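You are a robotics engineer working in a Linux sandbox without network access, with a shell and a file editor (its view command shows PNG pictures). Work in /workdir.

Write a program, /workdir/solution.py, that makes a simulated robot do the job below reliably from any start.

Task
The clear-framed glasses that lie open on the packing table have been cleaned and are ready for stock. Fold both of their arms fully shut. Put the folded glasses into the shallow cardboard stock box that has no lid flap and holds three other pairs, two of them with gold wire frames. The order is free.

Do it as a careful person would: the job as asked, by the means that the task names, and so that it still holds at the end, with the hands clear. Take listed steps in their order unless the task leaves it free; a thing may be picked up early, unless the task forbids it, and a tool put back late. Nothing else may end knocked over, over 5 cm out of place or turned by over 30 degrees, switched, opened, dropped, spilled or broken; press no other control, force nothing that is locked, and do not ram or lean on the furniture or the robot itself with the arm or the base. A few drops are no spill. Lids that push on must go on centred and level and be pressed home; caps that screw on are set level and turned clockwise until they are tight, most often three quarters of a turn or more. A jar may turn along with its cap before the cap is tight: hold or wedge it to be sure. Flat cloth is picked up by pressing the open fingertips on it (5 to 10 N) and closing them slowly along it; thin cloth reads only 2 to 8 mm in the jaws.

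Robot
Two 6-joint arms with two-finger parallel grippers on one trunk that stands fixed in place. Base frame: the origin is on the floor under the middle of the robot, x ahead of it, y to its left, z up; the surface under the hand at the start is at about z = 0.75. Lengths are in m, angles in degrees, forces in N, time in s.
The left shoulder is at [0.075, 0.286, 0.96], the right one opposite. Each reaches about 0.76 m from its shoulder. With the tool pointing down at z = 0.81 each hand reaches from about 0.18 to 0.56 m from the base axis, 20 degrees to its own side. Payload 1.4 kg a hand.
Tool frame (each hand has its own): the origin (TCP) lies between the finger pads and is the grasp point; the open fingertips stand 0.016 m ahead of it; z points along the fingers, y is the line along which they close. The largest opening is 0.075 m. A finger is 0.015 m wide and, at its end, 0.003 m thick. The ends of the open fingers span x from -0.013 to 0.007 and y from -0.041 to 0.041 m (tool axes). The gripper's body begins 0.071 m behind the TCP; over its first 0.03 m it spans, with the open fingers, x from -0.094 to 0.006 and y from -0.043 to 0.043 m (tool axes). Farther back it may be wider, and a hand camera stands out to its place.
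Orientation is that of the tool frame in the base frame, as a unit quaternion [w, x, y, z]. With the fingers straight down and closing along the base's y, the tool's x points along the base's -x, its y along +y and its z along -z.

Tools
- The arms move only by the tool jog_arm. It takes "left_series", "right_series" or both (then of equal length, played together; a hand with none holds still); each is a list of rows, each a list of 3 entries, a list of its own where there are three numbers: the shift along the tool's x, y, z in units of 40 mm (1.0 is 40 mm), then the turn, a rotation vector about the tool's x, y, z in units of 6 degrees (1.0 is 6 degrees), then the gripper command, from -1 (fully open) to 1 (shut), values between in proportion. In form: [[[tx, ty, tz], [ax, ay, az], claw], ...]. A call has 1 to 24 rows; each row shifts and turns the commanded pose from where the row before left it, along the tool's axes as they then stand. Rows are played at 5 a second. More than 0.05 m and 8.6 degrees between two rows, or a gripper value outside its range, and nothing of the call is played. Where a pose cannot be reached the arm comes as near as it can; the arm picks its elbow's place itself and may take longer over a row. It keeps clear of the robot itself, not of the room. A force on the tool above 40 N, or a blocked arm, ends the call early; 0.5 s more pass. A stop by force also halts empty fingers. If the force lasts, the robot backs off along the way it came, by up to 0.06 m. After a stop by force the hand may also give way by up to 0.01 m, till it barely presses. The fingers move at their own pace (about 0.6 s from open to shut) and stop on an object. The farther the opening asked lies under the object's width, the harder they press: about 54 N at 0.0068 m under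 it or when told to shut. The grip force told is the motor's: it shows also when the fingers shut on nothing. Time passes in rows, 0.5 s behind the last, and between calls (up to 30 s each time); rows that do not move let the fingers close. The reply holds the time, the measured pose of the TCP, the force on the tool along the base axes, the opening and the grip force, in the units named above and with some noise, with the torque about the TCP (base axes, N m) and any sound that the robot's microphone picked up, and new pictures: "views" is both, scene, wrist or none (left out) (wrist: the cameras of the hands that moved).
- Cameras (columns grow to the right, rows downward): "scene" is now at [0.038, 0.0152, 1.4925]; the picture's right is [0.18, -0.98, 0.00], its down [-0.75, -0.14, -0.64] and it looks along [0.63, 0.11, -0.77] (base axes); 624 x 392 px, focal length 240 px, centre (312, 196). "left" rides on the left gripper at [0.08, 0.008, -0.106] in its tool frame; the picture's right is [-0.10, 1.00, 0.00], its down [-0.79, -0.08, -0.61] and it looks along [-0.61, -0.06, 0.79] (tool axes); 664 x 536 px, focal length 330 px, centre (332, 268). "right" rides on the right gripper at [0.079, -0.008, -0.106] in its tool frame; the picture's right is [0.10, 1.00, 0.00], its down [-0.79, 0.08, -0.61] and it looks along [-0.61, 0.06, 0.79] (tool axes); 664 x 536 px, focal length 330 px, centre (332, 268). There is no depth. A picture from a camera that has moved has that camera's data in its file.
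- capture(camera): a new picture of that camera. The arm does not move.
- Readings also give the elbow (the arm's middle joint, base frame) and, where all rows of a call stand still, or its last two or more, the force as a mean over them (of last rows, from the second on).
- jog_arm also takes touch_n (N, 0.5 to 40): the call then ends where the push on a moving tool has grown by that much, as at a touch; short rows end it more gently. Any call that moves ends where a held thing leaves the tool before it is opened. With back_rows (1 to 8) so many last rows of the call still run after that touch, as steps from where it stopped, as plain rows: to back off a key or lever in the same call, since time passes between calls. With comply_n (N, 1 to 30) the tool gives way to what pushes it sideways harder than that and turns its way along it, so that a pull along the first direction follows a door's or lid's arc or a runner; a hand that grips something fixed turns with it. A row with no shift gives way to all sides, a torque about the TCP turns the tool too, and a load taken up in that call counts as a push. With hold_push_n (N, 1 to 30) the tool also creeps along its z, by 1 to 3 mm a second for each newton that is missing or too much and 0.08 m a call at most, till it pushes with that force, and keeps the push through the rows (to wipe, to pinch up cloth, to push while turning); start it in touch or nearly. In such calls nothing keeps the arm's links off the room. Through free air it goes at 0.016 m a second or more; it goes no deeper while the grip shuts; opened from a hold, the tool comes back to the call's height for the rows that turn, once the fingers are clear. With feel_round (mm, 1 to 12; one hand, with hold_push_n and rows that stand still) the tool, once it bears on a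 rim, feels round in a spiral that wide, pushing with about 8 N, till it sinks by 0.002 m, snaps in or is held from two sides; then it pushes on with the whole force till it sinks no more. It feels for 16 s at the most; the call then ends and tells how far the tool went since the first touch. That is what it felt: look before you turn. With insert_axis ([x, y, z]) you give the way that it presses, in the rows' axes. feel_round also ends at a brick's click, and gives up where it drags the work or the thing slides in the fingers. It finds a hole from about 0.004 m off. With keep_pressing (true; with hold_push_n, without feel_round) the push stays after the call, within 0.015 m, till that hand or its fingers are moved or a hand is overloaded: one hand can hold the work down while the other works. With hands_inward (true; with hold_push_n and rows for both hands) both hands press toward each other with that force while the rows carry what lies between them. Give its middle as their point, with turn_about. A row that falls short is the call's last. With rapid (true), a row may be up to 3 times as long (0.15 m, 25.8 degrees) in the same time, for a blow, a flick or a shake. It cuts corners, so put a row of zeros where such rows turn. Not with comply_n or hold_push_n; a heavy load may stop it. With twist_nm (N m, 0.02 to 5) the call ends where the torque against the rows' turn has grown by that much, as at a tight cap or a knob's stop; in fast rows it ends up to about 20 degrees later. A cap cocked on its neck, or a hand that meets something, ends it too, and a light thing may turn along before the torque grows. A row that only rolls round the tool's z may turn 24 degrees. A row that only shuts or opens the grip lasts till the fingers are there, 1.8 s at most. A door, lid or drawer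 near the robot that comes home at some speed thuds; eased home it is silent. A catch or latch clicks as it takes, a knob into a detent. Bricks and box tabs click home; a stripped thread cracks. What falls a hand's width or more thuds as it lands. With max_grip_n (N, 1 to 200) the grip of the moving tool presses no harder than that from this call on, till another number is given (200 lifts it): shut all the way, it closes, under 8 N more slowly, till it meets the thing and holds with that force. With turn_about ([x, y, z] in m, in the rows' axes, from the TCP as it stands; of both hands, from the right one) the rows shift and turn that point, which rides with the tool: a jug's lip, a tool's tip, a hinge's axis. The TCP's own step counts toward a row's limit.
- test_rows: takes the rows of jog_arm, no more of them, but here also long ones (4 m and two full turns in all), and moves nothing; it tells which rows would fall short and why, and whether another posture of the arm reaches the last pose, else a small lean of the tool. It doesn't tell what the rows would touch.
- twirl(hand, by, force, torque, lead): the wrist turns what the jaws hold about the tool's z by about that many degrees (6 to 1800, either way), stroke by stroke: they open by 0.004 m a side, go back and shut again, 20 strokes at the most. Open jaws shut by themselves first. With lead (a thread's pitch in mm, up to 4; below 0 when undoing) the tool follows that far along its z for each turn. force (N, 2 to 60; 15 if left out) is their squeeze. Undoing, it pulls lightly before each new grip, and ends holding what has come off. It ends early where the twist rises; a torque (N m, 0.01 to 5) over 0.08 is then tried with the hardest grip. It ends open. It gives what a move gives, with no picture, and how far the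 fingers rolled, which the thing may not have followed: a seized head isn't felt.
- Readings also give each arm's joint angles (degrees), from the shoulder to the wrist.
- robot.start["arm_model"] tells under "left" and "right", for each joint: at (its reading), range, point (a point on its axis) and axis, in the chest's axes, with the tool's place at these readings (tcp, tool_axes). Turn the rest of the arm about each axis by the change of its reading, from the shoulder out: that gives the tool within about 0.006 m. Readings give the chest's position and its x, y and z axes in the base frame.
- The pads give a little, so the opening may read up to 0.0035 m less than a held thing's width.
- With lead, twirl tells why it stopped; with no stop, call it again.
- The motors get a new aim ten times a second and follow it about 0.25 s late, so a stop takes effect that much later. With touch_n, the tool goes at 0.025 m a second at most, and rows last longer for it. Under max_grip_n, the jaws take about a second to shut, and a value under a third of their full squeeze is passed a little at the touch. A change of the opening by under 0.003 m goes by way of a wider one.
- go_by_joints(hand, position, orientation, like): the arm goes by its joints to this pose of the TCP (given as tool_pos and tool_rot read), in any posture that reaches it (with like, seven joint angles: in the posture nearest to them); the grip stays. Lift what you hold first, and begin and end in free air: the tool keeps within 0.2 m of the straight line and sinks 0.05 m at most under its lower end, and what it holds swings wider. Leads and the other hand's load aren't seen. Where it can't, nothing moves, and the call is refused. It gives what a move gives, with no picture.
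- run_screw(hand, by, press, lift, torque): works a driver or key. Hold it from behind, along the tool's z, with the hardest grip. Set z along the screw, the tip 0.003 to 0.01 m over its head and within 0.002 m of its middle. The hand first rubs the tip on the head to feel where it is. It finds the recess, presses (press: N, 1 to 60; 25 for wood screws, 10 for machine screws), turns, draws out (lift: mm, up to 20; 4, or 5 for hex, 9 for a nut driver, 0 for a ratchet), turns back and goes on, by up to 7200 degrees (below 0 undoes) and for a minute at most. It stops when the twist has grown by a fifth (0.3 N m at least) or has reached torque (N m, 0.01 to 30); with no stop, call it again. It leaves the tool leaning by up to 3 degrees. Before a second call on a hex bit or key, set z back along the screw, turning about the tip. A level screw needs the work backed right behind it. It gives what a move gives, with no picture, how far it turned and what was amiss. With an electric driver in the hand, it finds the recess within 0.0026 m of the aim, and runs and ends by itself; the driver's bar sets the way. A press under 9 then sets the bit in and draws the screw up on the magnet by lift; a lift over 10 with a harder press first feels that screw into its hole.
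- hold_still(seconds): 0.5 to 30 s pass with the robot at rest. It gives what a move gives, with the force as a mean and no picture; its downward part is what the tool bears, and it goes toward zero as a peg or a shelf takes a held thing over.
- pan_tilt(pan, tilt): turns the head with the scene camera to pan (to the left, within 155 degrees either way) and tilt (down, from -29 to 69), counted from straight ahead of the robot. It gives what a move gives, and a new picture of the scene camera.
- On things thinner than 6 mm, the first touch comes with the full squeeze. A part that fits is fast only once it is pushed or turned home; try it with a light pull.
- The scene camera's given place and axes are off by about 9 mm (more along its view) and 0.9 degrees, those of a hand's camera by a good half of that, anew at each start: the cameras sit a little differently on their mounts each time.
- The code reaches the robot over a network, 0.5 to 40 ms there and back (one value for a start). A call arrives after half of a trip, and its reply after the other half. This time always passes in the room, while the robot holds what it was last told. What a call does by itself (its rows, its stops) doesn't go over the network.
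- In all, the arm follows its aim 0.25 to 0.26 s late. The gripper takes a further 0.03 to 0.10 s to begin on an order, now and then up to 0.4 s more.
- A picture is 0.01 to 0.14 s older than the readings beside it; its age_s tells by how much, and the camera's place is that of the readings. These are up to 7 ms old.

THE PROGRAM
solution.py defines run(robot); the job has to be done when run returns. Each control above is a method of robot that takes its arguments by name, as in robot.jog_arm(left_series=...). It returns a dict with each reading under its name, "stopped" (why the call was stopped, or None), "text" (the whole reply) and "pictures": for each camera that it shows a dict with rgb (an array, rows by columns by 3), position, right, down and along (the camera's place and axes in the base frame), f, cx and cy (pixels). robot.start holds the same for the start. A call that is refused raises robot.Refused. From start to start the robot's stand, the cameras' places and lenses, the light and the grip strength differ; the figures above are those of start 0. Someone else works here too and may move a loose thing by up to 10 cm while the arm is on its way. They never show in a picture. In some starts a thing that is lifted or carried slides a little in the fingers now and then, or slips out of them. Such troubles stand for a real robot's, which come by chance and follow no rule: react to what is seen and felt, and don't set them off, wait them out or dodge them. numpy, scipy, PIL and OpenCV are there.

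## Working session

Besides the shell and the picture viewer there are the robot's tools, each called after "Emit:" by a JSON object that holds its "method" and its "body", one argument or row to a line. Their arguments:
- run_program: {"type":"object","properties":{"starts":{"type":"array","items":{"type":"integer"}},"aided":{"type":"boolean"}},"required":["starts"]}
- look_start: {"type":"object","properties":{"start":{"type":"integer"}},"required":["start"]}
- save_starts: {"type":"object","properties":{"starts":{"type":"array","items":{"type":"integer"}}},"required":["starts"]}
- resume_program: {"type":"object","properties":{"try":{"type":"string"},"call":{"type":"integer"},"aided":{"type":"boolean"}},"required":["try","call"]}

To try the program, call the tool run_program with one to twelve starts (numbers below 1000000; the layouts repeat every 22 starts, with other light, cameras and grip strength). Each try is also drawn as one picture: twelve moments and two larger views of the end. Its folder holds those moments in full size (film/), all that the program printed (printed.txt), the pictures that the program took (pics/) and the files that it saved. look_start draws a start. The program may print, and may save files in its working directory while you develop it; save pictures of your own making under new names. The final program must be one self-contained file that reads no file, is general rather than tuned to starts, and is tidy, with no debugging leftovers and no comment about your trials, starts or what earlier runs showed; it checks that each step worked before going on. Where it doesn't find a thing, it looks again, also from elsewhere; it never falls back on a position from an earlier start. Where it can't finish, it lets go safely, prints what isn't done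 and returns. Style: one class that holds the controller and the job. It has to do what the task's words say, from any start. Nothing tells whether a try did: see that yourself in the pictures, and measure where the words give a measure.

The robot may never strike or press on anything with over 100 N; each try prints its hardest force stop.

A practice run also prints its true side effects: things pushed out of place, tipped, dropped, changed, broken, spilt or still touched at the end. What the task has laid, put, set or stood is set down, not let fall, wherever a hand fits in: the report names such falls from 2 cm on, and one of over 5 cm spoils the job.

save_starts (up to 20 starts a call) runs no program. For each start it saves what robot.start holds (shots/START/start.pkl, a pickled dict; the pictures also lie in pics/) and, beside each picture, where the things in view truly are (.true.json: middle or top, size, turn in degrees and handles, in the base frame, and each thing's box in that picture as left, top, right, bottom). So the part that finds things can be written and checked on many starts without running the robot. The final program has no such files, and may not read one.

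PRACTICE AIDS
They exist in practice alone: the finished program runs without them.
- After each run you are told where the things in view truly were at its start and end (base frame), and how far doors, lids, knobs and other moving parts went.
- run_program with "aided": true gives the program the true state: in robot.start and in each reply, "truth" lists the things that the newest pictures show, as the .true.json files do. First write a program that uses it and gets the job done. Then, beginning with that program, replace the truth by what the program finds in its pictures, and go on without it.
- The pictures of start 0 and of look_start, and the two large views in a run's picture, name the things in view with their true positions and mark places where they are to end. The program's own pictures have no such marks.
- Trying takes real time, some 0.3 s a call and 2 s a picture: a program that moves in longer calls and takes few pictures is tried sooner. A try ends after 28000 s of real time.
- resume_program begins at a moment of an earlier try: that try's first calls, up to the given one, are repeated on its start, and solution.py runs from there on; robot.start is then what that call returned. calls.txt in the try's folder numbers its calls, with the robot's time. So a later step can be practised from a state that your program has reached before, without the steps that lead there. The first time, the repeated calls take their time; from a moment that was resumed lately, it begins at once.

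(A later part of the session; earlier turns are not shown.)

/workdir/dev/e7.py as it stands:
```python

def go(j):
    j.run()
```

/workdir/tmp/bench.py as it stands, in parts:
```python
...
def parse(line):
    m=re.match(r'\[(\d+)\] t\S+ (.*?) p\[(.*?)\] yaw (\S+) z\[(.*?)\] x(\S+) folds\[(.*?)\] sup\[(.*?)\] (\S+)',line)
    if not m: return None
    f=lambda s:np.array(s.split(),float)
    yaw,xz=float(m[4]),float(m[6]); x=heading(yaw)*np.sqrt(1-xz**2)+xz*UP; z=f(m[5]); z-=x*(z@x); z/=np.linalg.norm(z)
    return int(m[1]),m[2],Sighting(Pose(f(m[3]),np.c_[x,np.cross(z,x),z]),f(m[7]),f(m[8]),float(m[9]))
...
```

Emit:
{"method": "run_program", "body": {
  "starts": [100,101,102,103,104,105,106,107]
}}

```text
start 100: the program ran to its end; ended at 877 s after 734 calls; force stops 2, the hardest at 40 N; side effects: none; picture: runs/038_start100/film.png
truly, at the start (base frame, m): right temple arm middle [0.559, -0.068, 0.758], turned to 0.5 degrees (shut 88.0, open 0.0); left temple arm middle [0.477, -0.164, 0.757], turned to 4.0 degrees (shut 85.0, open 0.0); clear glasses middle [0.568, -0.16, 0.773], turned -129.0 degrees; left stock box top [0.694, 0.086, 0.753], turned -135.0 degrees; clear plastic bag middle [0.477, -0.529, 0.753], its own corners [[0.426, -0.429, 0.755], [0.369, -0.5, 0.751], [0.532, -0.633, 0.751], [0.589, -0.561, 0.755]], 100% lying open; clear plastic bag middle [0.458, -0.55, 0.758], its own corners [[0.398, -0.456, 0.759], [0.348, -0.533, 0.762], [0.523, -0.647, 0.753], [0.573, -0.57, 0.759]], 100% lying open; clear plastic bag middle [0.461, -0.551, 0.755], its own corners [[0.386, -0.468, 0.754], [0.351, -0.551, 0.764], [0.54, -0.637, 0.753], [0.578, -0.553, 0.759]], 100% lying open; clear plastic bag middle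 [0.483, -0.578, 0.761], its own corners [[0.4, -0.505, 0.761], [0.373, -0.592, 0.765], [0.571, -0.655, 0.761], [0.599, -0.567, 0.762]], 100% lying open; gold wire glasses middle [0.636, 0.144, 0.766], turned -133.0 degrees; cutting mat middle [0.668, -0.406, 0.751], turned -135.0 degrees; black lens cloth middle [0.62, -0.482, 0.754], its own corners [[0.607, -0.391, 0.752], [0.628, -0.469, 0.753], [0.624, -0.565, 0.769], [0.629, -0.488, 0.753]], 73% lying open
truly, at the end (base frame, m): right temple arm middle [0.487, -0.093, 0.758], turned to 87.6 degrees (shut 88.0, open 0.0); left temple arm middle [0.48, -0.087, 0.752], turned to 85.0 degrees (shut 85.0, open 0.0); clear glasses middle [0.489, -0.083, 0.763], turned 139.0 degrees; left stock box top [0.71, 0.072, 0.753], turned -135.0 degrees; clear plastic bag middle [0.458, -0.55, 0.758], its own corners [[0.398, -0.456, 0.759], [0.348, -0.533, 0.762], [0.523, -0.647, 0.753], [0.573, -0.57, 0.759]], 100% lying open; clear plastic bag middle [0.477, -0.529, 0.753], its own corners [[0.426, -0.429, 0.755], [0.369, -0.5, 0.751], [0.532, -0.633, 0.751], [0.589, -0.561, 0.755]], 100% lying open; clear plastic bag middle [0.461, -0.551, 0.755], its own corners [[0.386, -0.468, 0.754], [0.351, -0.551, 0.764], [0.54, -0.637, 0.753], [0.578, -0.553, 0.759]], 100% lying open; clear plastic bag middle [0.483, -0.578, 0.761], its own corners [[0.4, -0.505, 0.761], [0.373, -0.592, 0.765], [0.571, -0.655, 0.761], [0.599, -0.567, 0.762]], 100% lying open; black mailer pile middle [0.364, -0.64, 0.758], turned -142.0 degrees
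truly, parts that move: right temple arm turns from 88 (shut) to 0 (open) degrees: 0.5 at the start, 0.5 to 87.7 on the way, 87.6 at the end; left temple arm turns from 85 (shut) to 0 (open) degrees: 4 at the start, 4 to 85 on the way, 85 at the end; right temple arm turns from 88 (shut) to 0 (open) degrees: 0.5 at the start, 0.5 to 0.5 on the way, 0.5 at the end; corner tab turns from 0 (shut) to 90 (open) degrees: 0 at the start, 0 to 0 on the way, 0 at the end; corner tab turns from 0 (shut) to 90 (open) degrees: 5 at the start, 0 to 5 on the way, 0 at the end; box near end wall turns from 0 (shut) to 90 (open) degrees: 3 at the start, 0 to 3 on the way, 3 at the end; box front wall turns from 0 (shut) to 90 (open) degrees: 0 at the start, 0 to 0 on the way, 0 at the end; box front wall turns from 0 (shut) to 90 (open) degrees: -0 at the start, -0 to -0 on the way, -0 at the end
Trouble: the glasses are not in the left hand.
Trouble: the glasses are not in the left hand.
Trouble: the left camera has lost the glasses.
Trouble: the glasses are not where they were.
Trouble: something holds the left hand back.
Trouble: something holds the left hand back.
Not done: the glasses are folded, but not seen in the stock box.

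start 101: the program ran to its end; ended at 271 s after 253 calls; force stops 0; side effects: none; picture: runs/038_start101/film.png
truly, at the start (base frame, m): right temple arm middle [0.559, 0.003, 0.758], turned to 0.5 degrees (shut 88.0, open 0.0); left temple arm middle [0.477, -0.093, 0.757], turned to 4.0 degrees (shut 85.0, open 0.0); clear glasses middle [0.568, -0.089, 0.773], turned -129.0 degrees; left stock box top [0.694, 0.156, 0.753], turned -135.0 degrees; clear plastic bag middle [0.477, -0.458, 0.753], its own corners [[0.426, -0.358, 0.755], [0.369, -0.429, 0.751], [0.532, -0.562, 0.751], [0.589, -0.491, 0.755]], 100% lying open; clear plastic bag middle [0.458, -0.479, 0.758], its own corners [[0.398, -0.385, 0.759], [0.348, -0.462, 0.762], [0.523, -0.576, 0.753], [0.573, -0.5, 0.759]], 100% lying open; clear plastic bag middle [0.461, -0.48, 0.755], its own corners [[0.386, -0.397, 0.754], [0.351, -0.48, 0.764], [0.54, -0.566, 0.753], [0.578, -0.482, 0.759]], 100% lying open
truly, at the end (base frame, m): right temple arm middle [0.647, 0.143, 0.78], turned to 87.7 degrees (shut 88.0, open 0.0); left temple arm middle [0.657, 0.14, 0.774], turned to 85.0 degrees (shut 85.0, open 0.0); clear glasses middle [0.645, 0.132, 0.778], turned -36.0 degrees; left stock box top [0.694, 0.156, 0.753], turned -135.0 degrees; clear plastic bag middle [0.458, -0.479, 0.758], its own corners [[0.398, -0.385, 0.759], [0.348, -0.462, 0.762], [0.523, -0.576, 0.753], [0.573, -0.5, 0.759]], 100% lying open; clear plastic bag middle [0.461, -0.48, 0.755], its own corners [[0.386, -0.397, 0.754], [0.351, -0.48, 0.764], [0.54, -0.566, 0.753], [0.578, -0.482, 0.759]], 100% lying open; clear plastic bag middle [0.477, -0.458, 0.753], its own corners [[0.426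, -0.358, 0.755], [0.369, -0.429, 0.751], [0.532, -0.562, 0.751], [0.589, -0.491, 0.755]], 100% lying open; clear plastic bag middle [0.483, -0.508, 0.761], its own corners [[0.4, -0.434, 0.761], [0.373, -0.521, 0.765], [0.571, -0.584, 0.761], [0.599, -0.497, 0.762]], 100% lying open; black mailer pile middle [0.364, -0.569, 0.758], turned -142.0 degrees; black mailer bag middle [0.323, -0.61, 0.77], its own corners [[0.292, -0.441, 0.77], [0.174, -0.525, 0.771], [0.359, -0.786, 0.77], [0.477, -0.702, 0.771]], 100% lying open; black mailer bag middle [0.321, -0.607, 0.767], its own corners [[0.282, -0.44, 0.767], [0.168, -0.529, 0.767], [0.365, -0.781, 0.767], [0.479, -0.691, 0.768]], 100% lying open; black lens cloth middle [0.62, -0.411, 0.754], its own corners [[0.607, -0.321, 0.752], [0.628, -0.398, 0.753], [0.624, -0.494, 0.769], [0.629, -0.417, 0.753]], 73% lying open
truly, parts that move: right temple arm turns from 88 (shut) to 0 (open) degrees: 0.5 at the start, 0.1 to 87.7 on the way, 87.7 at the end; left temple arm turns from 85 (shut) to 0 (open) degrees: 4 at the start, 4 to 85 on the way, 85 at the end; corner tab turns from 0 (shut) to 90 (open) degrees: 0 at the start, 0 to 0 on the way, 0 at the end; corner tab turns from 0 (shut) to 90 (open) degrees: 5 at the start, 0 to 5 on the way, 0 at the end; box near end wall turns from 0 (shut) to 90 (open) degrees: 3 at the start, 0 to 3 on the way, 3 at the end; box front wall turns from 0 (shut) to 90 (open) degrees: 0 at the start, 0 to 0 on the way, 0 at the end; box front wall turns from 0 (shut) to 90 (open) degrees: -0 at the start, -0 to -0 on the way, -0 at the end; box near end wall turns from 0 (shut) to 90 (open) degrees: 0 at the start, 0 to 0 on the way, 0 at the end
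The glasses are folded and lie in the stock box.

start 102: the program ran to its end; ended at 336 s after 303 calls; force stops 0; side effects: none; picture: runs/038_start102/film.png
truly, at the start (base frame, m): right temple arm middle [0.489, 0.003, 0.758], turned to 0.5 degrees (shut 88.0, open 0.0); left temple arm middle [0.406, -0.093, 0.757], turned to 4.0 degrees (shut 85.0, open 0.0); clear glasses middle [0.498, -0.089, 0.773], turned -130.0 degrees; left stock box top [0.623, 0.156, 0.753], turned -135.0 degrees; gold wire glasses middle [0.565, 0.214, 0.766], turned -133.0 degrees; left temple arm middle [0.57, 0.204, 0.755], turned to 85.0 degrees (shut 85.0, open 0.0); right temple arm middle [0.576, 0.212, 0.761], turned to 87.6 degrees (shut 88.0, open 0.0); clear plastic bag middle [0.406, -0.458, 0.753], its own corners [[0.356, -0.358, 0.755], [0.298, -0.429, 0.751], [0.461, -0.562, 0.751], [0.518, -0.491, 0.755]], 100% lying open; clear plastic bag middle [0.387, -0.479, 0.758], its own corners [[0.327, -0.385, 0.759], [0.277, -0.462, 0.762], [0.452, -0.576, 0.753], [0.503, -0.5, 0.759]], 100% lying open; clear plastic bag middle [0.39, -0.48, 0.755], its own corners [[0.315, -0.397, 0.754], [0.28, -0.481, 0.764], [0.47, -0.566, 0.753], [0.507, -0.482, 0.759]], 100% lying open; gold pilot sunglasses middle [0.615, 0.165, 0.766], turned -137.0 degrees
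truly, at the end (base frame, m): right temple arm middle [0.587, 0.153, 0.78], turned to 87.6 degrees (shut 88.0, open 0.0); left temple arm middle [0.595, 0.146, 0.774], turned to 85.0 degrees (shut 85.0, open 0.0); clear glasses middle [0.584, 0.142, 0.783], turned -48.0 degrees; left stock box top [0.623, 0.156, 0.753], turned -135.0 degrees; clear plastic bag middle [0.387, -0.479, 0.758], its own corners [[0.327, -0.385, 0.759], [0.277, -0.462, 0.762], [0.452, -0.576, 0.753], [0.503, -0.5, 0.759]], 100% lying open; clear plastic bag middle [0.39, -0.48, 0.755], its own corners [[0.315, -0.397, 0.754], [0.28, -0.481, 0.764], [0.47, -0.566, 0.753], [0.507, -0.482, 0.759]], 100% lying open; clear plastic bag middle [0.406, -0.458, 0.753], its own corners [[0.356, -0.358, 0.755], [0.298, -0.429, 0.751], [0.461, -0.562, 0.751], [0.518, -0.491, 0.755]], 100% lying open; clear plastic bag middle [0.412, -0.508, 0.761], its own corners [[0.329, -0.434, 0.761], [0.302, -0.521, 0.765], [0.5, -0.584, 0.761], [0.528, -0.497, 0.762]], 100% lying open; black mailer pile middle [0.294, -0.569, 0.758], turned -142.0 degrees; black mailer bag middle [0.252, -0.61, 0.77], its own corners [[0.221, -0.441, 0.77], [0.103, -0.525, 0.771], [0.288, -0.786, 0.77], [0.406, -0.702, 0.771]], 100% lying open; black lens cloth middle [0.55, -0.411, 0.754], its own corners [[0.536, -0.321, 0.752], [0.557, -0.398, 0.753], [0.553, -0.494, 0.769], [0.558, -0.417, 0.753]], 73% lying open; black mailer bag middle [0.25, -0.607, 0.767], its own corners [[0.211, -0.44, 0.767], [0.097, -0.529, 0.767], [0.294, -0.781, 0.767], [0.408, -0.692, 0.768]], 100% lying open; gold wire glasses middle [0.565, 0.214, 0.766], turned -133.0 degrees
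truly, parts that move: right temple arm turns from 88 (shut) to 0 (open) degrees: 0.5 at the start, 0.5 to 0.5 on the way, 0.5 at the end; left temple arm turns from 85 (shut) to 0 (open) degrees: 4 at the start, 4 to 4 on the way, 4 at the end; left temple arm turns from 85 (shut) to 0 (open) degrees: 85 at the start, 85 to 85 on the way, 85 at the end; right temple arm turns from 88 (shut) to 0 (open) degrees: 87.6 at the start, 87.6 to 87.7 on the way, 87.6 at the end; right temple arm turns from 88 (shut) to 0 (open) degrees: 0.5 at the start, 0.5 to 87.7 on the way, 87.6 at the end; left temple arm turns from 85 (shut) to 0 (open) degrees: 4 at the start, 4 to 85 on the way, 85 at the end; corner tab turns from 0 (shut) to 90 (open) degrees: 0 at the start, 0 to 0 on the way, 0 at the end; corner tab turns from 0 (shut) to 90 (open) degrees: 5 at the start, 0 to 5 on the way, 5 at the end
Trouble: a move was stopped (stopped in row 3 (left hand): the held thing left the tool; the commanded pose is now the measured one).
Trouble: a move was stopped (stopped in row 3 (left hand): the held thing left the tool; the commanded pose is now the measured one).
The glasses are folded and lie in the stock box.

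start 103: the program ran to its end; ended at 239 s after 218 calls; force stops 0; side effects: none; picture: runs/038_start103/film.png
truly, at the start (base frame, m): right temple arm middle [0.524, -0.032, 0.758], turned to 0.5 degrees (shut 88.0, open 0.0); left temple arm middle [0.442, -0.129, 0.757], turned to 4.0 degrees (shut 85.0, open 0.0); clear glasses middle [0.533, -0.124, 0.773], turned -129.0 degrees; left stock box top [0.658, 0.121, 0.753], turned -135.0 degrees; gold wire glasses middle [0.601, 0.179, 0.766], turned -133.0 degrees; left temple arm middle [0.605, 0.169, 0.755], turned to 85.0 degrees (shut 85.0, open 0.0); right temple arm middle [0.612, 0.176, 0.761], turned to 87.6 degrees (shut 88.0, open 0.0); gold pilot sunglasses middle [0.65, 0.13, 0.766], turned -137.0 degrees; left stock box middle [0.658, 0.121, 0.779], turned -135.0 degrees
truly, at the end (base frame, m): right temple arm middle [0.625, 0.111, 0.779], turned to 87.7 degrees (shut 88.0, open 0.0); left temple arm middle [0.633, 0.105, 0.773], turned to 85.0 degrees (shut 85.0, open 0.0); clear glasses middle [0.622, 0.101, 0.782], turned -45.0 degrees; left stock box top [0.658, 0.121, 0.753], turned -135.0 degrees; clear plastic bag middle [0.423, -0.514, 0.758], its own corners [[0.362, -0.42, 0.759], [0.313, -0.497, 0.762], [0.488, -0.612, 0.753], [0.538, -0.535, 0.759]], 100% lying open; clear plastic bag middle [0.441, -0.494, 0.753], its own corners [[0.391, -0.394, 0.755], [0.333, -0.465, 0.751], [0.496, -0.597, 0.751], [0.554, -0.526, 0.755]], 100% lying open; clear plastic bag middle [0.426, -0.515, 0.755], its own corners [[0.351, -0.432, 0.754], [0.315, -0.516, 0.764], [0.505, -0.601, 0.753], [0.543, -0.518, 0.759]], 100% lying open; clear plastic bag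 middle [0.448, -0.543, 0.761], its own corners [[0.364, -0.469, 0.761], [0.337, -0.557, 0.765], [0.536, -0.619, 0.761], [0.564, -0.532, 0.762]], 100% lying open; black mailer pile middle [0.329, -0.604, 0.758], turned -142.0 degrees; black lens cloth middle [0.585, -0.446, 0.754], its own corners [[0.572, -0.356, 0.752], [0.592, -0.434, 0.753], [0.589, -0.529, 0.769], [0.593, -0.453, 0.753]], 73% lying open; black mailer bag middle [0.288, -0.646, 0.77], its own corners [[0.257, -0.476, 0.77], [0.139, -0.56, 0.771], [0.324, -0.821, 0.77], [0.442, -0.737, 0.771]], 100% lying open; black mailer bag middle [0.286, -0.643, 0.767], its own corners [[0.246, -0.475, 0.767], [0.132, -0.564, 0.767], [0.33, -0.816, 0.767], [0.444, -0.727, 0.768]], 100% lying open
truly, parts that move: right temple arm turns from 88 (shut) to 0 (open) degrees: 0.5 at the start, 0.5 to 0.5 on the way, 0.5 at the end; left temple arm turns from 85 (shut) to 0 (open) degrees: 4 at the start, 4 to 4 on the way, 4 at the end; left temple arm turns from 85 (shut) to 0 (open) degrees: 85 at the start, 85 to 85 on the way, 85 at the end; right temple arm turns from 88 (shut) to 0 (open) degrees: 87.6 at the start, 87.6 to 87.6 on the way, 87.6 at the end; right temple arm turns from 88 (shut) to 0 (open) degrees: 0.5 at the start, 0.5 to 87.7 on the way, 87.7 at the end; left temple arm turns from 85 (shut) to 0 (open) degrees: 4 at the start, 4 to 85 on the way, 85 at the end; corner tab turns from 0 (shut) to 90 (open) degrees: 0 at the start, 0 to 0 on the way, 0 at the end; corner tab turns from 0 (shut) to 90 (open) degrees: 5 at the start, 0 to 5 on the way, 5 at the end
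The glasses are folded and lie in the stock box.

start 104: the program ran to its end; ended at 262 s after 227 calls; force stops 0; side effects: none; picture: runs/038_start104/film.png
truly, at the start (base frame, m): right temple arm middle [0.559, -0.068, 0.758], turned to 0.5 degrees (shut 88.0, open 0.0); left temple arm middle [0.477, -0.164, 0.757], turned to 4.0 degrees (shut 85.0, open 0.0); clear glasses middle [0.568, -0.16, 0.773], turned -129.0 degrees; left stock box top [0.694, 0.086, 0.753], turned -135.0 degrees; gold wire glasses middle [0.636, 0.144, 0.766], turned -133.0 degrees
truly, at the end (base frame, m): right temple arm middle [0.663, 0.073, 0.779], turned to 87.6 degrees (shut 88.0, open 0.0); left temple arm middle [0.67, 0.067, 0.773], turned to 85.0 degrees (shut 85.0, open 0.0); clear glasses middle [0.659, 0.063, 0.782], turned -48.0 degrees; left stock box top [0.694, 0.086, 0.753], turned -135.0 degrees; clear plastic bag middle [0.458, -0.55, 0.758], its own corners [[0.398, -0.456, 0.759], [0.348, -0.533, 0.762], [0.523, -0.647, 0.753], [0.573, -0.57, 0.759]], 100% lying open; clear plastic bag middle [0.477, -0.529, 0.753], its own corners [[0.426, -0.429, 0.755], [0.369, -0.5, 0.751], [0.532, -0.633, 0.751], [0.589, -0.561, 0.755]], 100% lying open; clear plastic bag middle [0.461, -0.551, 0.755], its own corners [[0.386, -0.468, 0.754], [0.351, -0.551, 0.764], [0.54, -0.637, 0.753], [0.578, -0.553, 0.759]], 100% lying open; clear plastic bag middle [0.483, -0.578, 0.761], its own corners [[0.4, -0.505, 0.761], [0.373, -0.592, 0.765], [0.571, -0.655, 0.761], [0.599, -0.567, 0.762]], 100% lying open; black mailer pile middle [0.364, -0.64, 0.758], turned -142.0 degrees; black mailer bag middle [0.323, -0.681, 0.77], its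 own corners [[0.292, -0.512, 0.77], [0.174, -0.596, 0.771], [0.359, -0.857, 0.77], [0.477, -0.773, 0.771]], 100% lying open
truly, parts that move: right temple arm turns from 88 (shut) to 0 (open) degrees: 0.5 at the start, 0.5 to 87.7 on the way, 87.6 at the end; left temple arm turns from 85 (shut) to 0 (open) degrees: 4 at the start, 4 to 85 on the way, 85 at the end; right temple arm turns from 88 (shut) to 0 (open) degrees: 0.5 at the start, 0.5 to 0.5 on the way, 0.5 at the end; left temple arm turns from 85 (shut) to 0 (open) degrees: 4 at the start, 4 to 4 on the way, 4 at the end; corner tab turns from 0 (shut) to 90 (open) degrees: 0 at the start, 0 to 0 on the way, 0 at the end; corner tab turns from 0 (shut) to 90 (open) degrees: 5 at the start, 0 to 5 on the way, 0 at the end; box near end wall turns from 0 (shut) to 90 (open) degrees: 3 at the start, 0 to 3 on the way, 0 at the end; right temple arm turns from 88 (shut) to 0 (open) degrees: 87.6 at the start, 87.6 to 87.6 on the way, 87.6 at the end
Trouble: the left camera has lost the glasses.
The glasses are folded and lie in the stock box.

start 105: the program ran to its end; ended at 230 s after 212 calls; force stops 0; side effects: none; picture: runs/038_start105/film.png
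truly, at the start (base frame, m): right temple arm middle [0.559, 0.003, 0.758], turned to 0.5 degrees (shut 88.0, open 0.0); left temple arm middle [0.477, -0.093, 0.757], turned to 4.0 degrees (shut 85.0, open 0.0); clear glasses middle [0.568, -0.089, 0.773], turned -129.0 degrees; left stock box top [0.694, 0.156, 0.753], turned -135.0 degrees; gold wire glasses middle [0.636, 0.214, 0.766], turned -133.0 degrees; left temple arm middle [0.64, 0.204, 0.755], turned to 85.0 degrees (shut 85.0, open 0.0); right temple arm middle [0.647, 0.212, 0.761], turned to 87.6 degrees (shut 88.0, open 0.0); clear plastic bag middle [0.477, -0.458, 0.753], its own corners [[0.426, -0.358, 0.755], [0.369, -0.429, 0.751], [0.532, -0.562, 0.751], [0.589, -0.491, 0.755]], 100% lying open; gold pilot sunglasses middle [0.686, 0.165, 0.766], turned -137.0 degrees; clear plastic bag middle [0.458, -0.479, 0.758], its own corners [[0.398, -0.385, 0.759], [0.348, -0.462, 0.762], [0.523, -0.576, 0.753], [0.573, -0.5, 0.759]], 100% lying open
truly, at the end (base frame, m): right temple arm middle [0.663, 0.151, 0.78], turned to 87.6 degrees (shut 88.0, open 0.0); left temple arm middle [0.671, 0.144, 0.774], turned to 85.0 degrees (shut 85.0, open 0.0); clear glasses middle [0.66, 0.14, 0.783], turned -46.0 degrees; left stock box top [0.694, 0.156, 0.753], turned -135.0 degrees; clear plastic bag middle [0.458, -0.479, 0.758], its own corners [[0.398, -0.385, 0.759], [0.348, -0.462, 0.762], [0.523, -0.576, 0.753], [0.573, -0.5, 0.759]], 100% lying open; clear plastic bag middle [0.461, -0.48, 0.755], its own corners [[0.386, -0.397, 0.754], [0.351, -0.48, 0.764], [0.54, -0.566, 0.753], [0.578, -0.482, 0.759]], 100% lying open; clear plastic bag middle [0.477, -0.458, 0.753], its own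 corners [[0.426, -0.358, 0.755], [0.369, -0.429, 0.751], [0.532, -0.562, 0.751], [0.589, -0.491, 0.755]], 100% lying open; clear plastic bag middle [0.483, -0.508, 0.761], its own corners [[0.4, -0.434, 0.761], [0.373, -0.521, 0.765], [0.571, -0.584, 0.761], [0.599, -0.497, 0.762]], 100% lying open; black mailer pile middle [0.364, -0.569, 0.758], turned -142.0 degrees; black mailer bag middle [0.323, -0.61, 0.77], its own corners [[0.292, -0.441, 0.77], [0.174, -0.525, 0.771], [0.359, -0.786, 0.77], [0.477, -0.702, 0.771]], 100% lying open; black mailer bag middle [0.321, -0.607, 0.767], its own corners [[0.282, -0.44, 0.767], [0.168, -0.529, 0.767], [0.365, -0.781, 0.767], [0.479, -0.691, 0.768]], 100% lying open
truly, parts that move: right temple arm turns from 88 (shut) to 0 (open) degrees: 0.5 at the start, 0.5 to 0.5 on the way, 0.5 at the end; left temple arm turns from 85 (shut) to 0 (open) degrees: 4 at the start, 4 to 4 on the way, 4 at the end; left temple arm turns from 85 (shut) to 0 (open) degrees: 85 at the start, 85 to 85 on the way, 85 at the end; right temple arm turns from 88 (shut) to 0 (open) degrees: 87.6 at the start, 87.6 to 87.6 on the way, 87.6 at the end; right temple arm turns from 88 (shut) to 0 (open) degrees: 0.5 at the start, 0.5 to 87.7 on the way, 87.6 at the end; left temple arm turns from 85 (shut) to 0 (open) degrees: 4 at the start, 4 to 85 on the way, 85 at the end; corner tab turns from 0 (shut) to 90 (open) degrees: 0 at the start, 0 to 0 on the way, 0 at the end; corner tab turns from 0 (shut) to 90 (open) degrees: 5 at the start, 0 to 5 on the way, 5 at the end
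The glasses are folded and lie in the stock box.

start 106: the program ran to its end; ended at 230 s after 204 calls; force stops 0; side effects: none; picture: runs/038_start106/film.png
truly, at the start (base frame, m): right temple arm middle [0.489, 0.003, 0.758], turned to 0.5 degrees (shut 88.0, open 0.0); left temple arm middle [0.406, -0.093, 0.757], turned to 4.0 degrees (shut 85.0, open 0.0); clear glasses middle [0.498, -0.089, 0.773], turned -129.0 degrees; left stock box top [0.623, 0.156, 0.753], turned -135.0 degrees; gold wire glasses middle [0.565, 0.214, 0.766], turned -133.0 degrees; left temple arm middle [0.57, 0.204, 0.755], turned to 85.0 degrees (shut 85.0, open 0.0); right temple arm middle [0.576, 0.212, 0.761], turned to 87.6 degrees (shut 88.0, open 0.0); gold pilot sunglasses middle [0.615, 0.165, 0.766], turned -137.0 degrees; left stock box middle [0.623, 0.156, 0.779], turned -135.0 degrees; brown oval glasses middle [0.664, 0.115, 0.766], turned -135.0 degrees; left temple arm middle [0.668, 0.106, 0.755], turned to 85.0 degrees (shut 85.0, open 0.0); right temple arm middle [0.674, 0.113, 0.761], turned to 87.6 degrees (shut 88.0, open 0.0)
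truly, at the end (base frame, m): right temple arm middle [0.589, 0.152, 0.78], turned to 87.7 degrees (shut 88.0, open 0.0); left temple arm middle [0.596, 0.146, 0.774], turned to 85.0 degrees (shut 85.0, open 0.0); clear glasses middle [0.586, 0.141, 0.783], turned -45.0 degrees; left stock box top [0.623, 0.156, 0.753], turned -135.0 degrees; clear plastic bag middle [0.388, -0.479, 0.758], its own corners [[0.327, -0.385, 0.759], [0.277, -0.462, 0.762], [0.452, -0.576, 0.753], [0.503, -0.5, 0.759]], 100% lying open; clear plastic bag middle [0.406, -0.458, 0.753], its own corners [[0.356, -0.358, 0.755], [0.298, -0.429, 0.751], [0.461, -0.562, 0.751], [0.519, -0.491, 0.755]], 100% lying open; clear plastic bag middle [0.39, -0.48, 0.755], its own corners [[0.316, -0.397, 0.754], [0.28, -0.48, 0.764], [0.47, -0.566, 0.753], [0.507, -0.482, 0.759]], 100% lying open; clear plastic bag middle [0.412, -0.508, 0.761], its own corners [[0.329, -0.434, 0.761], [0.302, -0.521, 0.765], [0.501, -0.584, 0.761], [0.529, -0.497, 0.762]], 100% lying open; black lens cloth middle [0.55, -0.411, 0.754], its own corners [[0.536, -0.321, 0.752], [0.557, -0.398, 0.753], [0.553, -0.494, 0.769], [0.558, -0.417, 0.753]], 73% lying open; black mailer pile middle [0.294, -0.569, 0.758], turned -142.0 degrees; black mailer bag middle [0.252, -0.61, 0.77], its own corners [[0.221, -0.441, 0.77], [0.103, -0.525, 0.771], [0.288, -0.786, 0.77], [0.406, -0.702, 0.771]], 100% lying open; black mailer bag middle [0.25, -0.607, 0.767], its own corners [[0.211, -0.44, 0.767], [0.097, -0.529, 0.767], [0.294, -0.781, 0.767], [0.408, -0.691, 0.768]], 100% lying open; cutting mat middle [0.597, -0.335, 0.751], turned -135.0 degrees; pink square glasses middle [0.583, -0.571, 0.768], turned -135.0 degrees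; right stock box flap middle [0.677, -0.549, 0.841], turned to -3.0 degrees (shut 90.0, open 0.0)
truly, parts that move: right temple arm turns from 88 (shut) to 0 (open) degrees: 0.5 at the start, 0.5 to 0.5 on the way, 0.5 at the end; left temple arm turns from 85 (shut) to 0 (open) degrees: 4 at the start, 4 to 4 on the way, 4 at the end; left temple arm turns from 85 (shut) to 0 (open) degrees: 85 at the start, 85 to 85 on the way, 85 at the end; right temple arm turns from 88 (shut) to 0 (open) degrees: 87.6 at the start, 87.6 to 87.6 on the way, 87.6 at the end; left temple arm turns from 85 (shut) to 0 (open) degrees: 85 at the start, 85 to 85 on the way, 85 at the end; right temple arm turns from 88 (shut) to 0 (open) degrees: 87.6 at the start, 87.6 to 87.6 on the way, 87.6 at the end; right temple arm turns from 88 (shut) to 0 (open) degrees: 0.5 at the start, 0.5 to 87.7 on the way, 87.7 at the end; left temple arm turns from 85 (shut) to 0 (open) degrees: 4 at the start, 4 to 85 on the way, 85 at the end
The glasses are folded and lie in the stock box.

start 107: the program ran to its end; ended at 233 s after 209 calls; force stops 0; side effects: none; picture: runs/038_start107/film.png
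truly, at the start (base frame, m): right temple arm middle [0.524, -0.032, 0.758], turned to 0.5 degrees (shut 88.0, open 0.0); left temple arm middle [0.442, -0.129, 0.757], turned to 4.0 degrees (shut 85.0, open 0.0); clear glasses middle [0.533, -0.124, 0.773], turned -130.0 degrees; left stock box top [0.658, 0.121, 0.753], turned -135.0 degrees; gold wire glasses middle [0.601, 0.179, 0.766], turned -133.0 degrees; left temple arm middle [0.605, 0.169, 0.755], turned to 85.0 degrees (shut 85.0, open 0.0); right temple arm middle [0.612, 0.176, 0.761], turned to 87.6 degrees (shut 88.0, open 0.0)
truly, at the end (base frame, m): right temple arm middle [0.627, 0.103, 0.779], turned to 87.6 degrees (shut 88.0, open 0.0); left temple arm middle [0.634, 0.096, 0.773], turned to 85.0 degrees (shut 85.0, open 0.0); clear glasses middle [0.622, 0.093, 0.782], turned -52.0 degrees; left stock box top [0.658, 0.121, 0.753], turned -135.0 degrees; clear plastic bag middle [0.423, -0.514, 0.758], its own corners [[0.362, -0.42, 0.759], [0.313, -0.497, 0.762], [0.488, -0.612, 0.753], [0.538, -0.535, 0.759]], 100% lying open; clear plastic bag middle [0.441, -0.494, 0.753], its own corners [[0.391, -0.394, 0.755], [0.333, -0.465, 0.751], [0.496, -0.597, 0.751], [0.554, -0.526, 0.755]], 100% lying open; clear plastic bag middle [0.426, -0.515, 0.755], its own corners [[0.351, -0.432, 0.754], [0.315, -0.516, 0.764], [0.505, -0.601, 0.753], [0.542, -0.518, 0.759]], 100% lying open; clear plastic bag middle [0.447, -0.543, 0.761], its own corners [[0.364, -0.47, 0.761], [0.337, -0.557, 0.765], [0.536, -0.619, 0.761], [0.564, -0.532, 0.762]], 100% lying open; black mailer pile middle [0.329, -0.605, 0.758], turned -142.0 degrees; black mailer bag middle [0.288, -0.646, 0.77], its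 own corners [[0.257, -0.477, 0.77], [0.138, -0.56, 0.771], [0.323, -0.821, 0.77], [0.441, -0.738, 0.771]], 100% lying open; black lens cloth middle [0.585, -0.446, 0.754], its own corners [[0.572, -0.356, 0.752], [0.592, -0.434, 0.753], [0.589, -0.529, 0.769], [0.593, -0.453, 0.753]], 73% lying open; black mailer bag middle [0.285, -0.643, 0.767], its own corners [[0.246, -0.475, 0.767], [0.132, -0.564, 0.767], [0.329, -0.816, 0.767], [0.443, -0.727, 0.768]], 100% lying open
truly, parts that move: right temple arm turns from 88 (shut) to 0 (open) degrees: 0.5 at the start, 0.5 to 0.5 on the way, 0.5 at the end; left temple arm turns from 85 (shut) to 0 (open) degrees: 4 at the start, 4 to 4 on the way, 4 at the end; left temple arm turns from 85 (shut) to 0 (open) degrees: 85 at the start, 85 to 85 on the way, 85 at the end; right temple arm turns from 88 (shut) to 0 (open) degrees: 87.6 at the start, 87.6 to 87.6 on the way, 87.6 at the end; right temple arm turns from 88 (shut) to 0 (open) degrees: 0.5 at the start, 0.5 to 87.6 on the way, 87.6 at the end; left temple arm turns from 85 (shut) to 0 (open) degrees: 4 at the start, 4 to 85 on the way, 85 at the end; corner tab turns from 0 (shut) to 90 (open) degrees: 0 at the start, 0 to 0 on the way, 0 at the end; corner tab turns from 0 (shut) to 90 (open) degrees: 5 at the start, 0 to 5 on the way, 5 at the end
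The glasses are folded and lie in the stock box.
```

View /workdir/runs/038_start100/film.png

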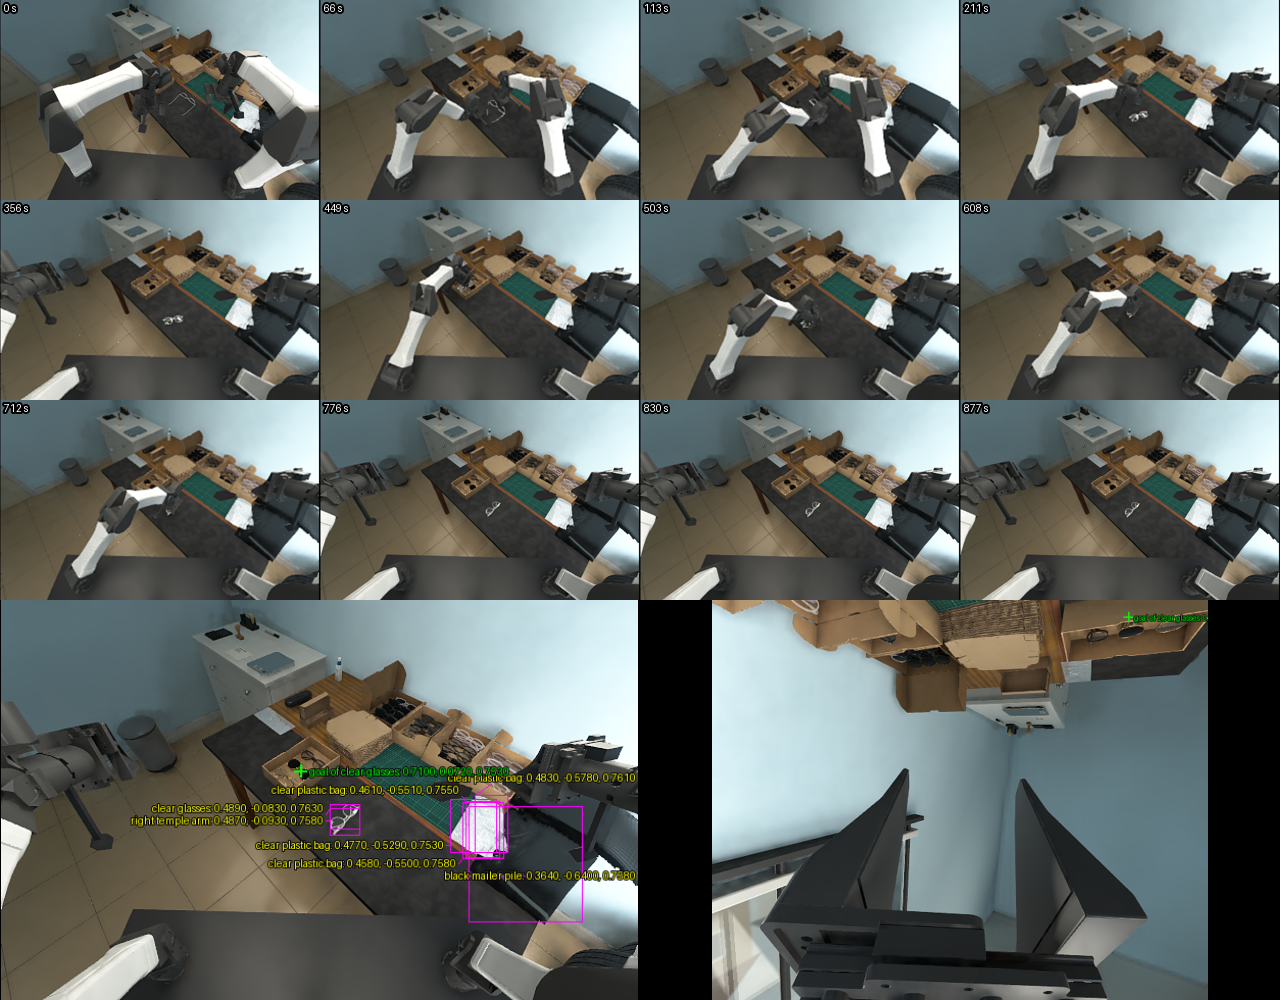

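```bash
cd /workdir; cat src/a_head.py src/b_vision.py src/c_arms.py src/d_job.py dev/dbg.py dev/e7.py > solution.py; cat > dev/build.sh <<'E'
#!/bin/bash
# build.sh [eN]: dev build with logging; without an argument the final file
cd /workdir
if [ -z "$1" ]; then cat src/*.py > solution.py; else cat src/[a-d]*.py dev/dbg.py dev/$1.py > solution.py; fi
python3 -c "import ast;ast.parse(open('solution.py').read())"; awk 'length>120 && !d{print "long: " $0} /^import pickle/{d=1}' solution.py
E
chmod +x dev/build.sh; grep -n -i -E 'stop|force' runs/038_start100/calls.txt | head; cat runs/038_start100/printed.txt | head -20
```

```text
Trouble: the glasses are not in the left hand.
Trouble: the glasses are not in the left hand.
Trouble: the left camera has lost the glasses.
Trouble: the glasses are not where they were.
Trouble: something holds the left hand back.
Trouble: something holds the left hand back.
Not done: the glasses are folded, but not seen in the stock box.
```

Emit:
{"method": "run_program", "body": {
  "starts": [100,104],
  "aided": true
}}

```text
start 100: the program ran to its end; ended at 854 s after 491 calls; force stops 0; side effects: none; picture: runs/039_start100/film.png
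truly, at the start (base frame, m): right temple arm middle [0.559, -0.068, 0.758], turned to 0.5 degrees (shut 88.0, open 0.0); left temple arm middle [0.477, -0.164, 0.757], turned to 4.0 degrees (shut 85.0, open 0.0); clear glasses middle [0.568, -0.16, 0.773], turned -129.0 degrees; left stock box top [0.694, 0.086, 0.753], turned -135.0 degrees; clear plastic bag middle [0.477, -0.529, 0.753], its own corners [[0.426, -0.429, 0.755], [0.369, -0.5, 0.751], [0.532, -0.633, 0.751], [0.589, -0.561, 0.755]], 100% lying open; clear plastic bag middle [0.458, -0.55, 0.758], its own corners [[0.398, -0.456, 0.759], [0.348, -0.533, 0.762], [0.523, -0.647, 0.753], [0.573, -0.57, 0.759]], 100% lying open; clear plastic bag middle [0.461, -0.551, 0.755], its own corners [[0.386, -0.468, 0.754], [0.351, -0.551, 0.764], [0.54, -0.637, 0.753], [0.578, -0.553, 0.759]], 100% lying open; clear plastic bag middle [0.483, -0.578, 0.761], its own corners [[0.4, -0.505, 0.761], [0.373, -0.592, 0.765], [0.571, -0.655, 0.761], [0.599, -0.567, 0.762]], 100% lying open; gold wire glasses middle [0.636, 0.144, 0.766], turned -133.0 degrees; cutting mat middle [0.668, -0.406, 0.751], turned -135.0 degrees; black lens cloth middle [0.62, -0.482, 0.754], its own corners [[0.607, -0.391, 0.752], [0.628, -0.469, 0.753], [0.624, -0.565, 0.769], [0.629, -0.488, 0.753]], 73% lying open
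truly, at the end (base frame, m): right temple arm middle [0.626, 0.114, 0.793], turned to 87.7 degrees (shut 88.0, open 0.0); left temple arm middle [0.633, 0.11, 0.785], turned to 84.3 degrees (shut 85.0, open 0.0); clear glasses middle [0.624, 0.103, 0.795], turned -42.0 degrees; left stock box top [0.694, 0.086, 0.753], turned -135.0 degrees; clear plastic bag middle [0.458, -0.55, 0.758], its own corners [[0.398, -0.456, 0.759], [0.348, -0.533, 0.762], [0.523, -0.647, 0.753], [0.573, -0.57, 0.759]], 100% lying open; clear plastic bag middle [0.477, -0.529, 0.753], its own corners [[0.426, -0.429, 0.755], [0.369, -0.5, 0.751], [0.532, -0.633, 0.751], [0.589, -0.561, 0.755]], 100% lying open; clear plastic bag middle [0.461, -0.551, 0.755], its own corners [[0.386, -0.468, 0.754], [0.351, -0.551, 0.764], [0.54, -0.637, 0.753], [0.578, -0.553, 0.759]], 100% lying open; clear plastic bag middle [0.483, -0.578, 0.761], its own corners [[0.4, -0.505, 0.761], [0.373, -0.592, 0.765], [0.571, -0.655, 0.761], [0.599, -0.567, 0.762]], 100% lying open
truly, parts that move: right temple arm turns from 88 (shut) to 0 (open) degrees: 0.5 at the start, 0.5 to 87.7 on the way, 87.7 at the end; left temple arm turns from 85 (shut) to 0 (open) degrees: 4 at the start, 4 to 85 on the way, 84.3 at the end; right temple arm turns from 88 (shut) to 0 (open) degrees: 0.5 at the start, 0.5 to 0.5 on the way, 0.5 at the end; corner tab turns from 0 (shut) to 90 (open) degrees: 0 at the start, 0 to 0 on the way, 0 at the end; corner tab turns from 0 (shut) to 90 (open) degrees: 5 at the start, 0 to 5 on the way, 5 at the end; box near end wall turns from 0 (shut) to 90 (open) degrees: 3 at the start, 0 to 3 on the way, 0 at the end; box front wall turns from 0 (shut) to 90 (open) degrees: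 0 at the start, 0 to 0 on the way, 0 at the end; box front wall turns from 0 (shut) to 90 (open) degrees: -0 at the start, -0 to -0 on the way, -0 at the end
Trouble: something holds the left hand back.
Trouble: the left camera has lost the glasses.
Trouble: the left camera has lost the glasses.
Trouble: the glasses are not to be seen.
Trouble: the glasses are not to be seen.
Trouble: the glasses are not to be seen.
Trouble: the glasses are not to be seen.
Trouble: the glasses are not to be seen.
Trouble: the glasses are not to be seen.
Trouble: the glasses are not to be seen.
Trouble: the glasses are not to be seen.
Trouble: the glasses are not to be seen.
Not done: the glasses are folded, but not seen in the stock box.

start 104: the program ran to its end; ended at 234 s after 218 calls; force stops 0; side effects: none; picture: runs/039_start104/film.png
truly, at the start (base frame, m): right temple arm middle [0.559, -0.068, 0.758], turned to 0.5 degrees (shut 88.0, open 0.0); left temple arm middle [0.477, -0.164, 0.757], turned to 4.0 degrees (shut 85.0, open 0.0); clear glasses middle [0.568, -0.16, 0.773], turned -129.0 degrees; left stock box top [0.694, 0.086, 0.753], turned -135.0 degrees; gold wire glasses middle [0.636, 0.144, 0.766], turned -133.0 degrees
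truly, at the end (base frame, m): right temple arm middle [0.643, 0.069, 0.781], turned to 87.7 degrees (shut 88.0, open 0.0); left temple arm middle [0.652, 0.065, 0.775], turned to 85.0 degrees (shut 85.0, open 0.0); clear glasses middle [0.639, 0.059, 0.779], turned -45.0 degrees; left stock box top [0.694, 0.086, 0.753], turned -135.0 degrees; clear plastic bag middle [0.458, -0.55, 0.758], its own corners [[0.398, -0.456, 0.759], [0.348, -0.533, 0.762], [0.523, -0.647, 0.753], [0.573, -0.57, 0.759]], 100% lying open; clear plastic bag middle [0.477, -0.529, 0.753], its own corners [[0.426, -0.429, 0.755], [0.369, -0.5, 0.751], [0.532, -0.633, 0.751], [0.589, -0.561, 0.755]], 100% lying open; clear plastic bag middle [0.461, -0.551, 0.755], its own corners [[0.386, -0.468, 0.754], [0.351, -0.551, 0.764], [0.54, -0.637, 0.753], [0.578, -0.553, 0.759]], 100% lying open; clear plastic bag middle [0.483, -0.578, 0.761], its own corners [[0.4, -0.505, 0.761], [0.373, -0.592, 0.765], [0.571, -0.655, 0.761], [0.599, -0.567, 0.762]], 100% lying open; black mailer pile middle [0.364, -0.64, 0.758], turned -142.0 degrees; black mailer bag middle [0.323, -0.681, 0.77], its own corners [[0.292, -0.512, 0.77], [0.174, -0.596, 0.771], [0.359, -0.857, 0.77], [0.477, -0.773, 0.771]], 100% lying open; black mailer bag middle [0.321, -0.678, 0.767], its own corners [[0.282, -0.51, 0.767], [0.168, -0.6, 0.767], [0.365, -0.852, 0.767], [0.479, -0.762, 0.768]], 100% lying open
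truly, parts that move: right temple arm turns from 88 (shut) to 0 (open) degrees: 0.5 at the start, 0.5 to 87.7 on the way, 87.7 at the end; left temple arm turns from 85 (shut) to 0 (open) degrees: 4 at the start, 4 to 85 on the way, 85 at the end; right temple arm turns from 88 (shut) to 0 (open) degrees: 0.5 at the start, 0.5 to 0.5 on the way, 0.5 at the end; left temple arm turns from 85 (shut) to 0 (open) degrees: 4 at the start, 4 to 4 on the way, 4 at the end; corner tab turns from 0 (shut) to 90 (open) degrees: 0 at the start, 0 to 0 on the way, 0 at the end; corner tab turns from 0 (shut) to 90 (open) degrees: 5 at the start, 0 to 5 on the way, 5 at the end; box near end wall turns from 0 (shut) to 90 (open) degrees: 3 at the start, 3 to 3 on the way, 3 at the end; right temple arm turns from 88 (shut) to 0 (open) degrees: 87.6 at the start, 87.6 to 87.7 on the way, 87.7 at the end
The glasses are folded and lie in the stock box.
```

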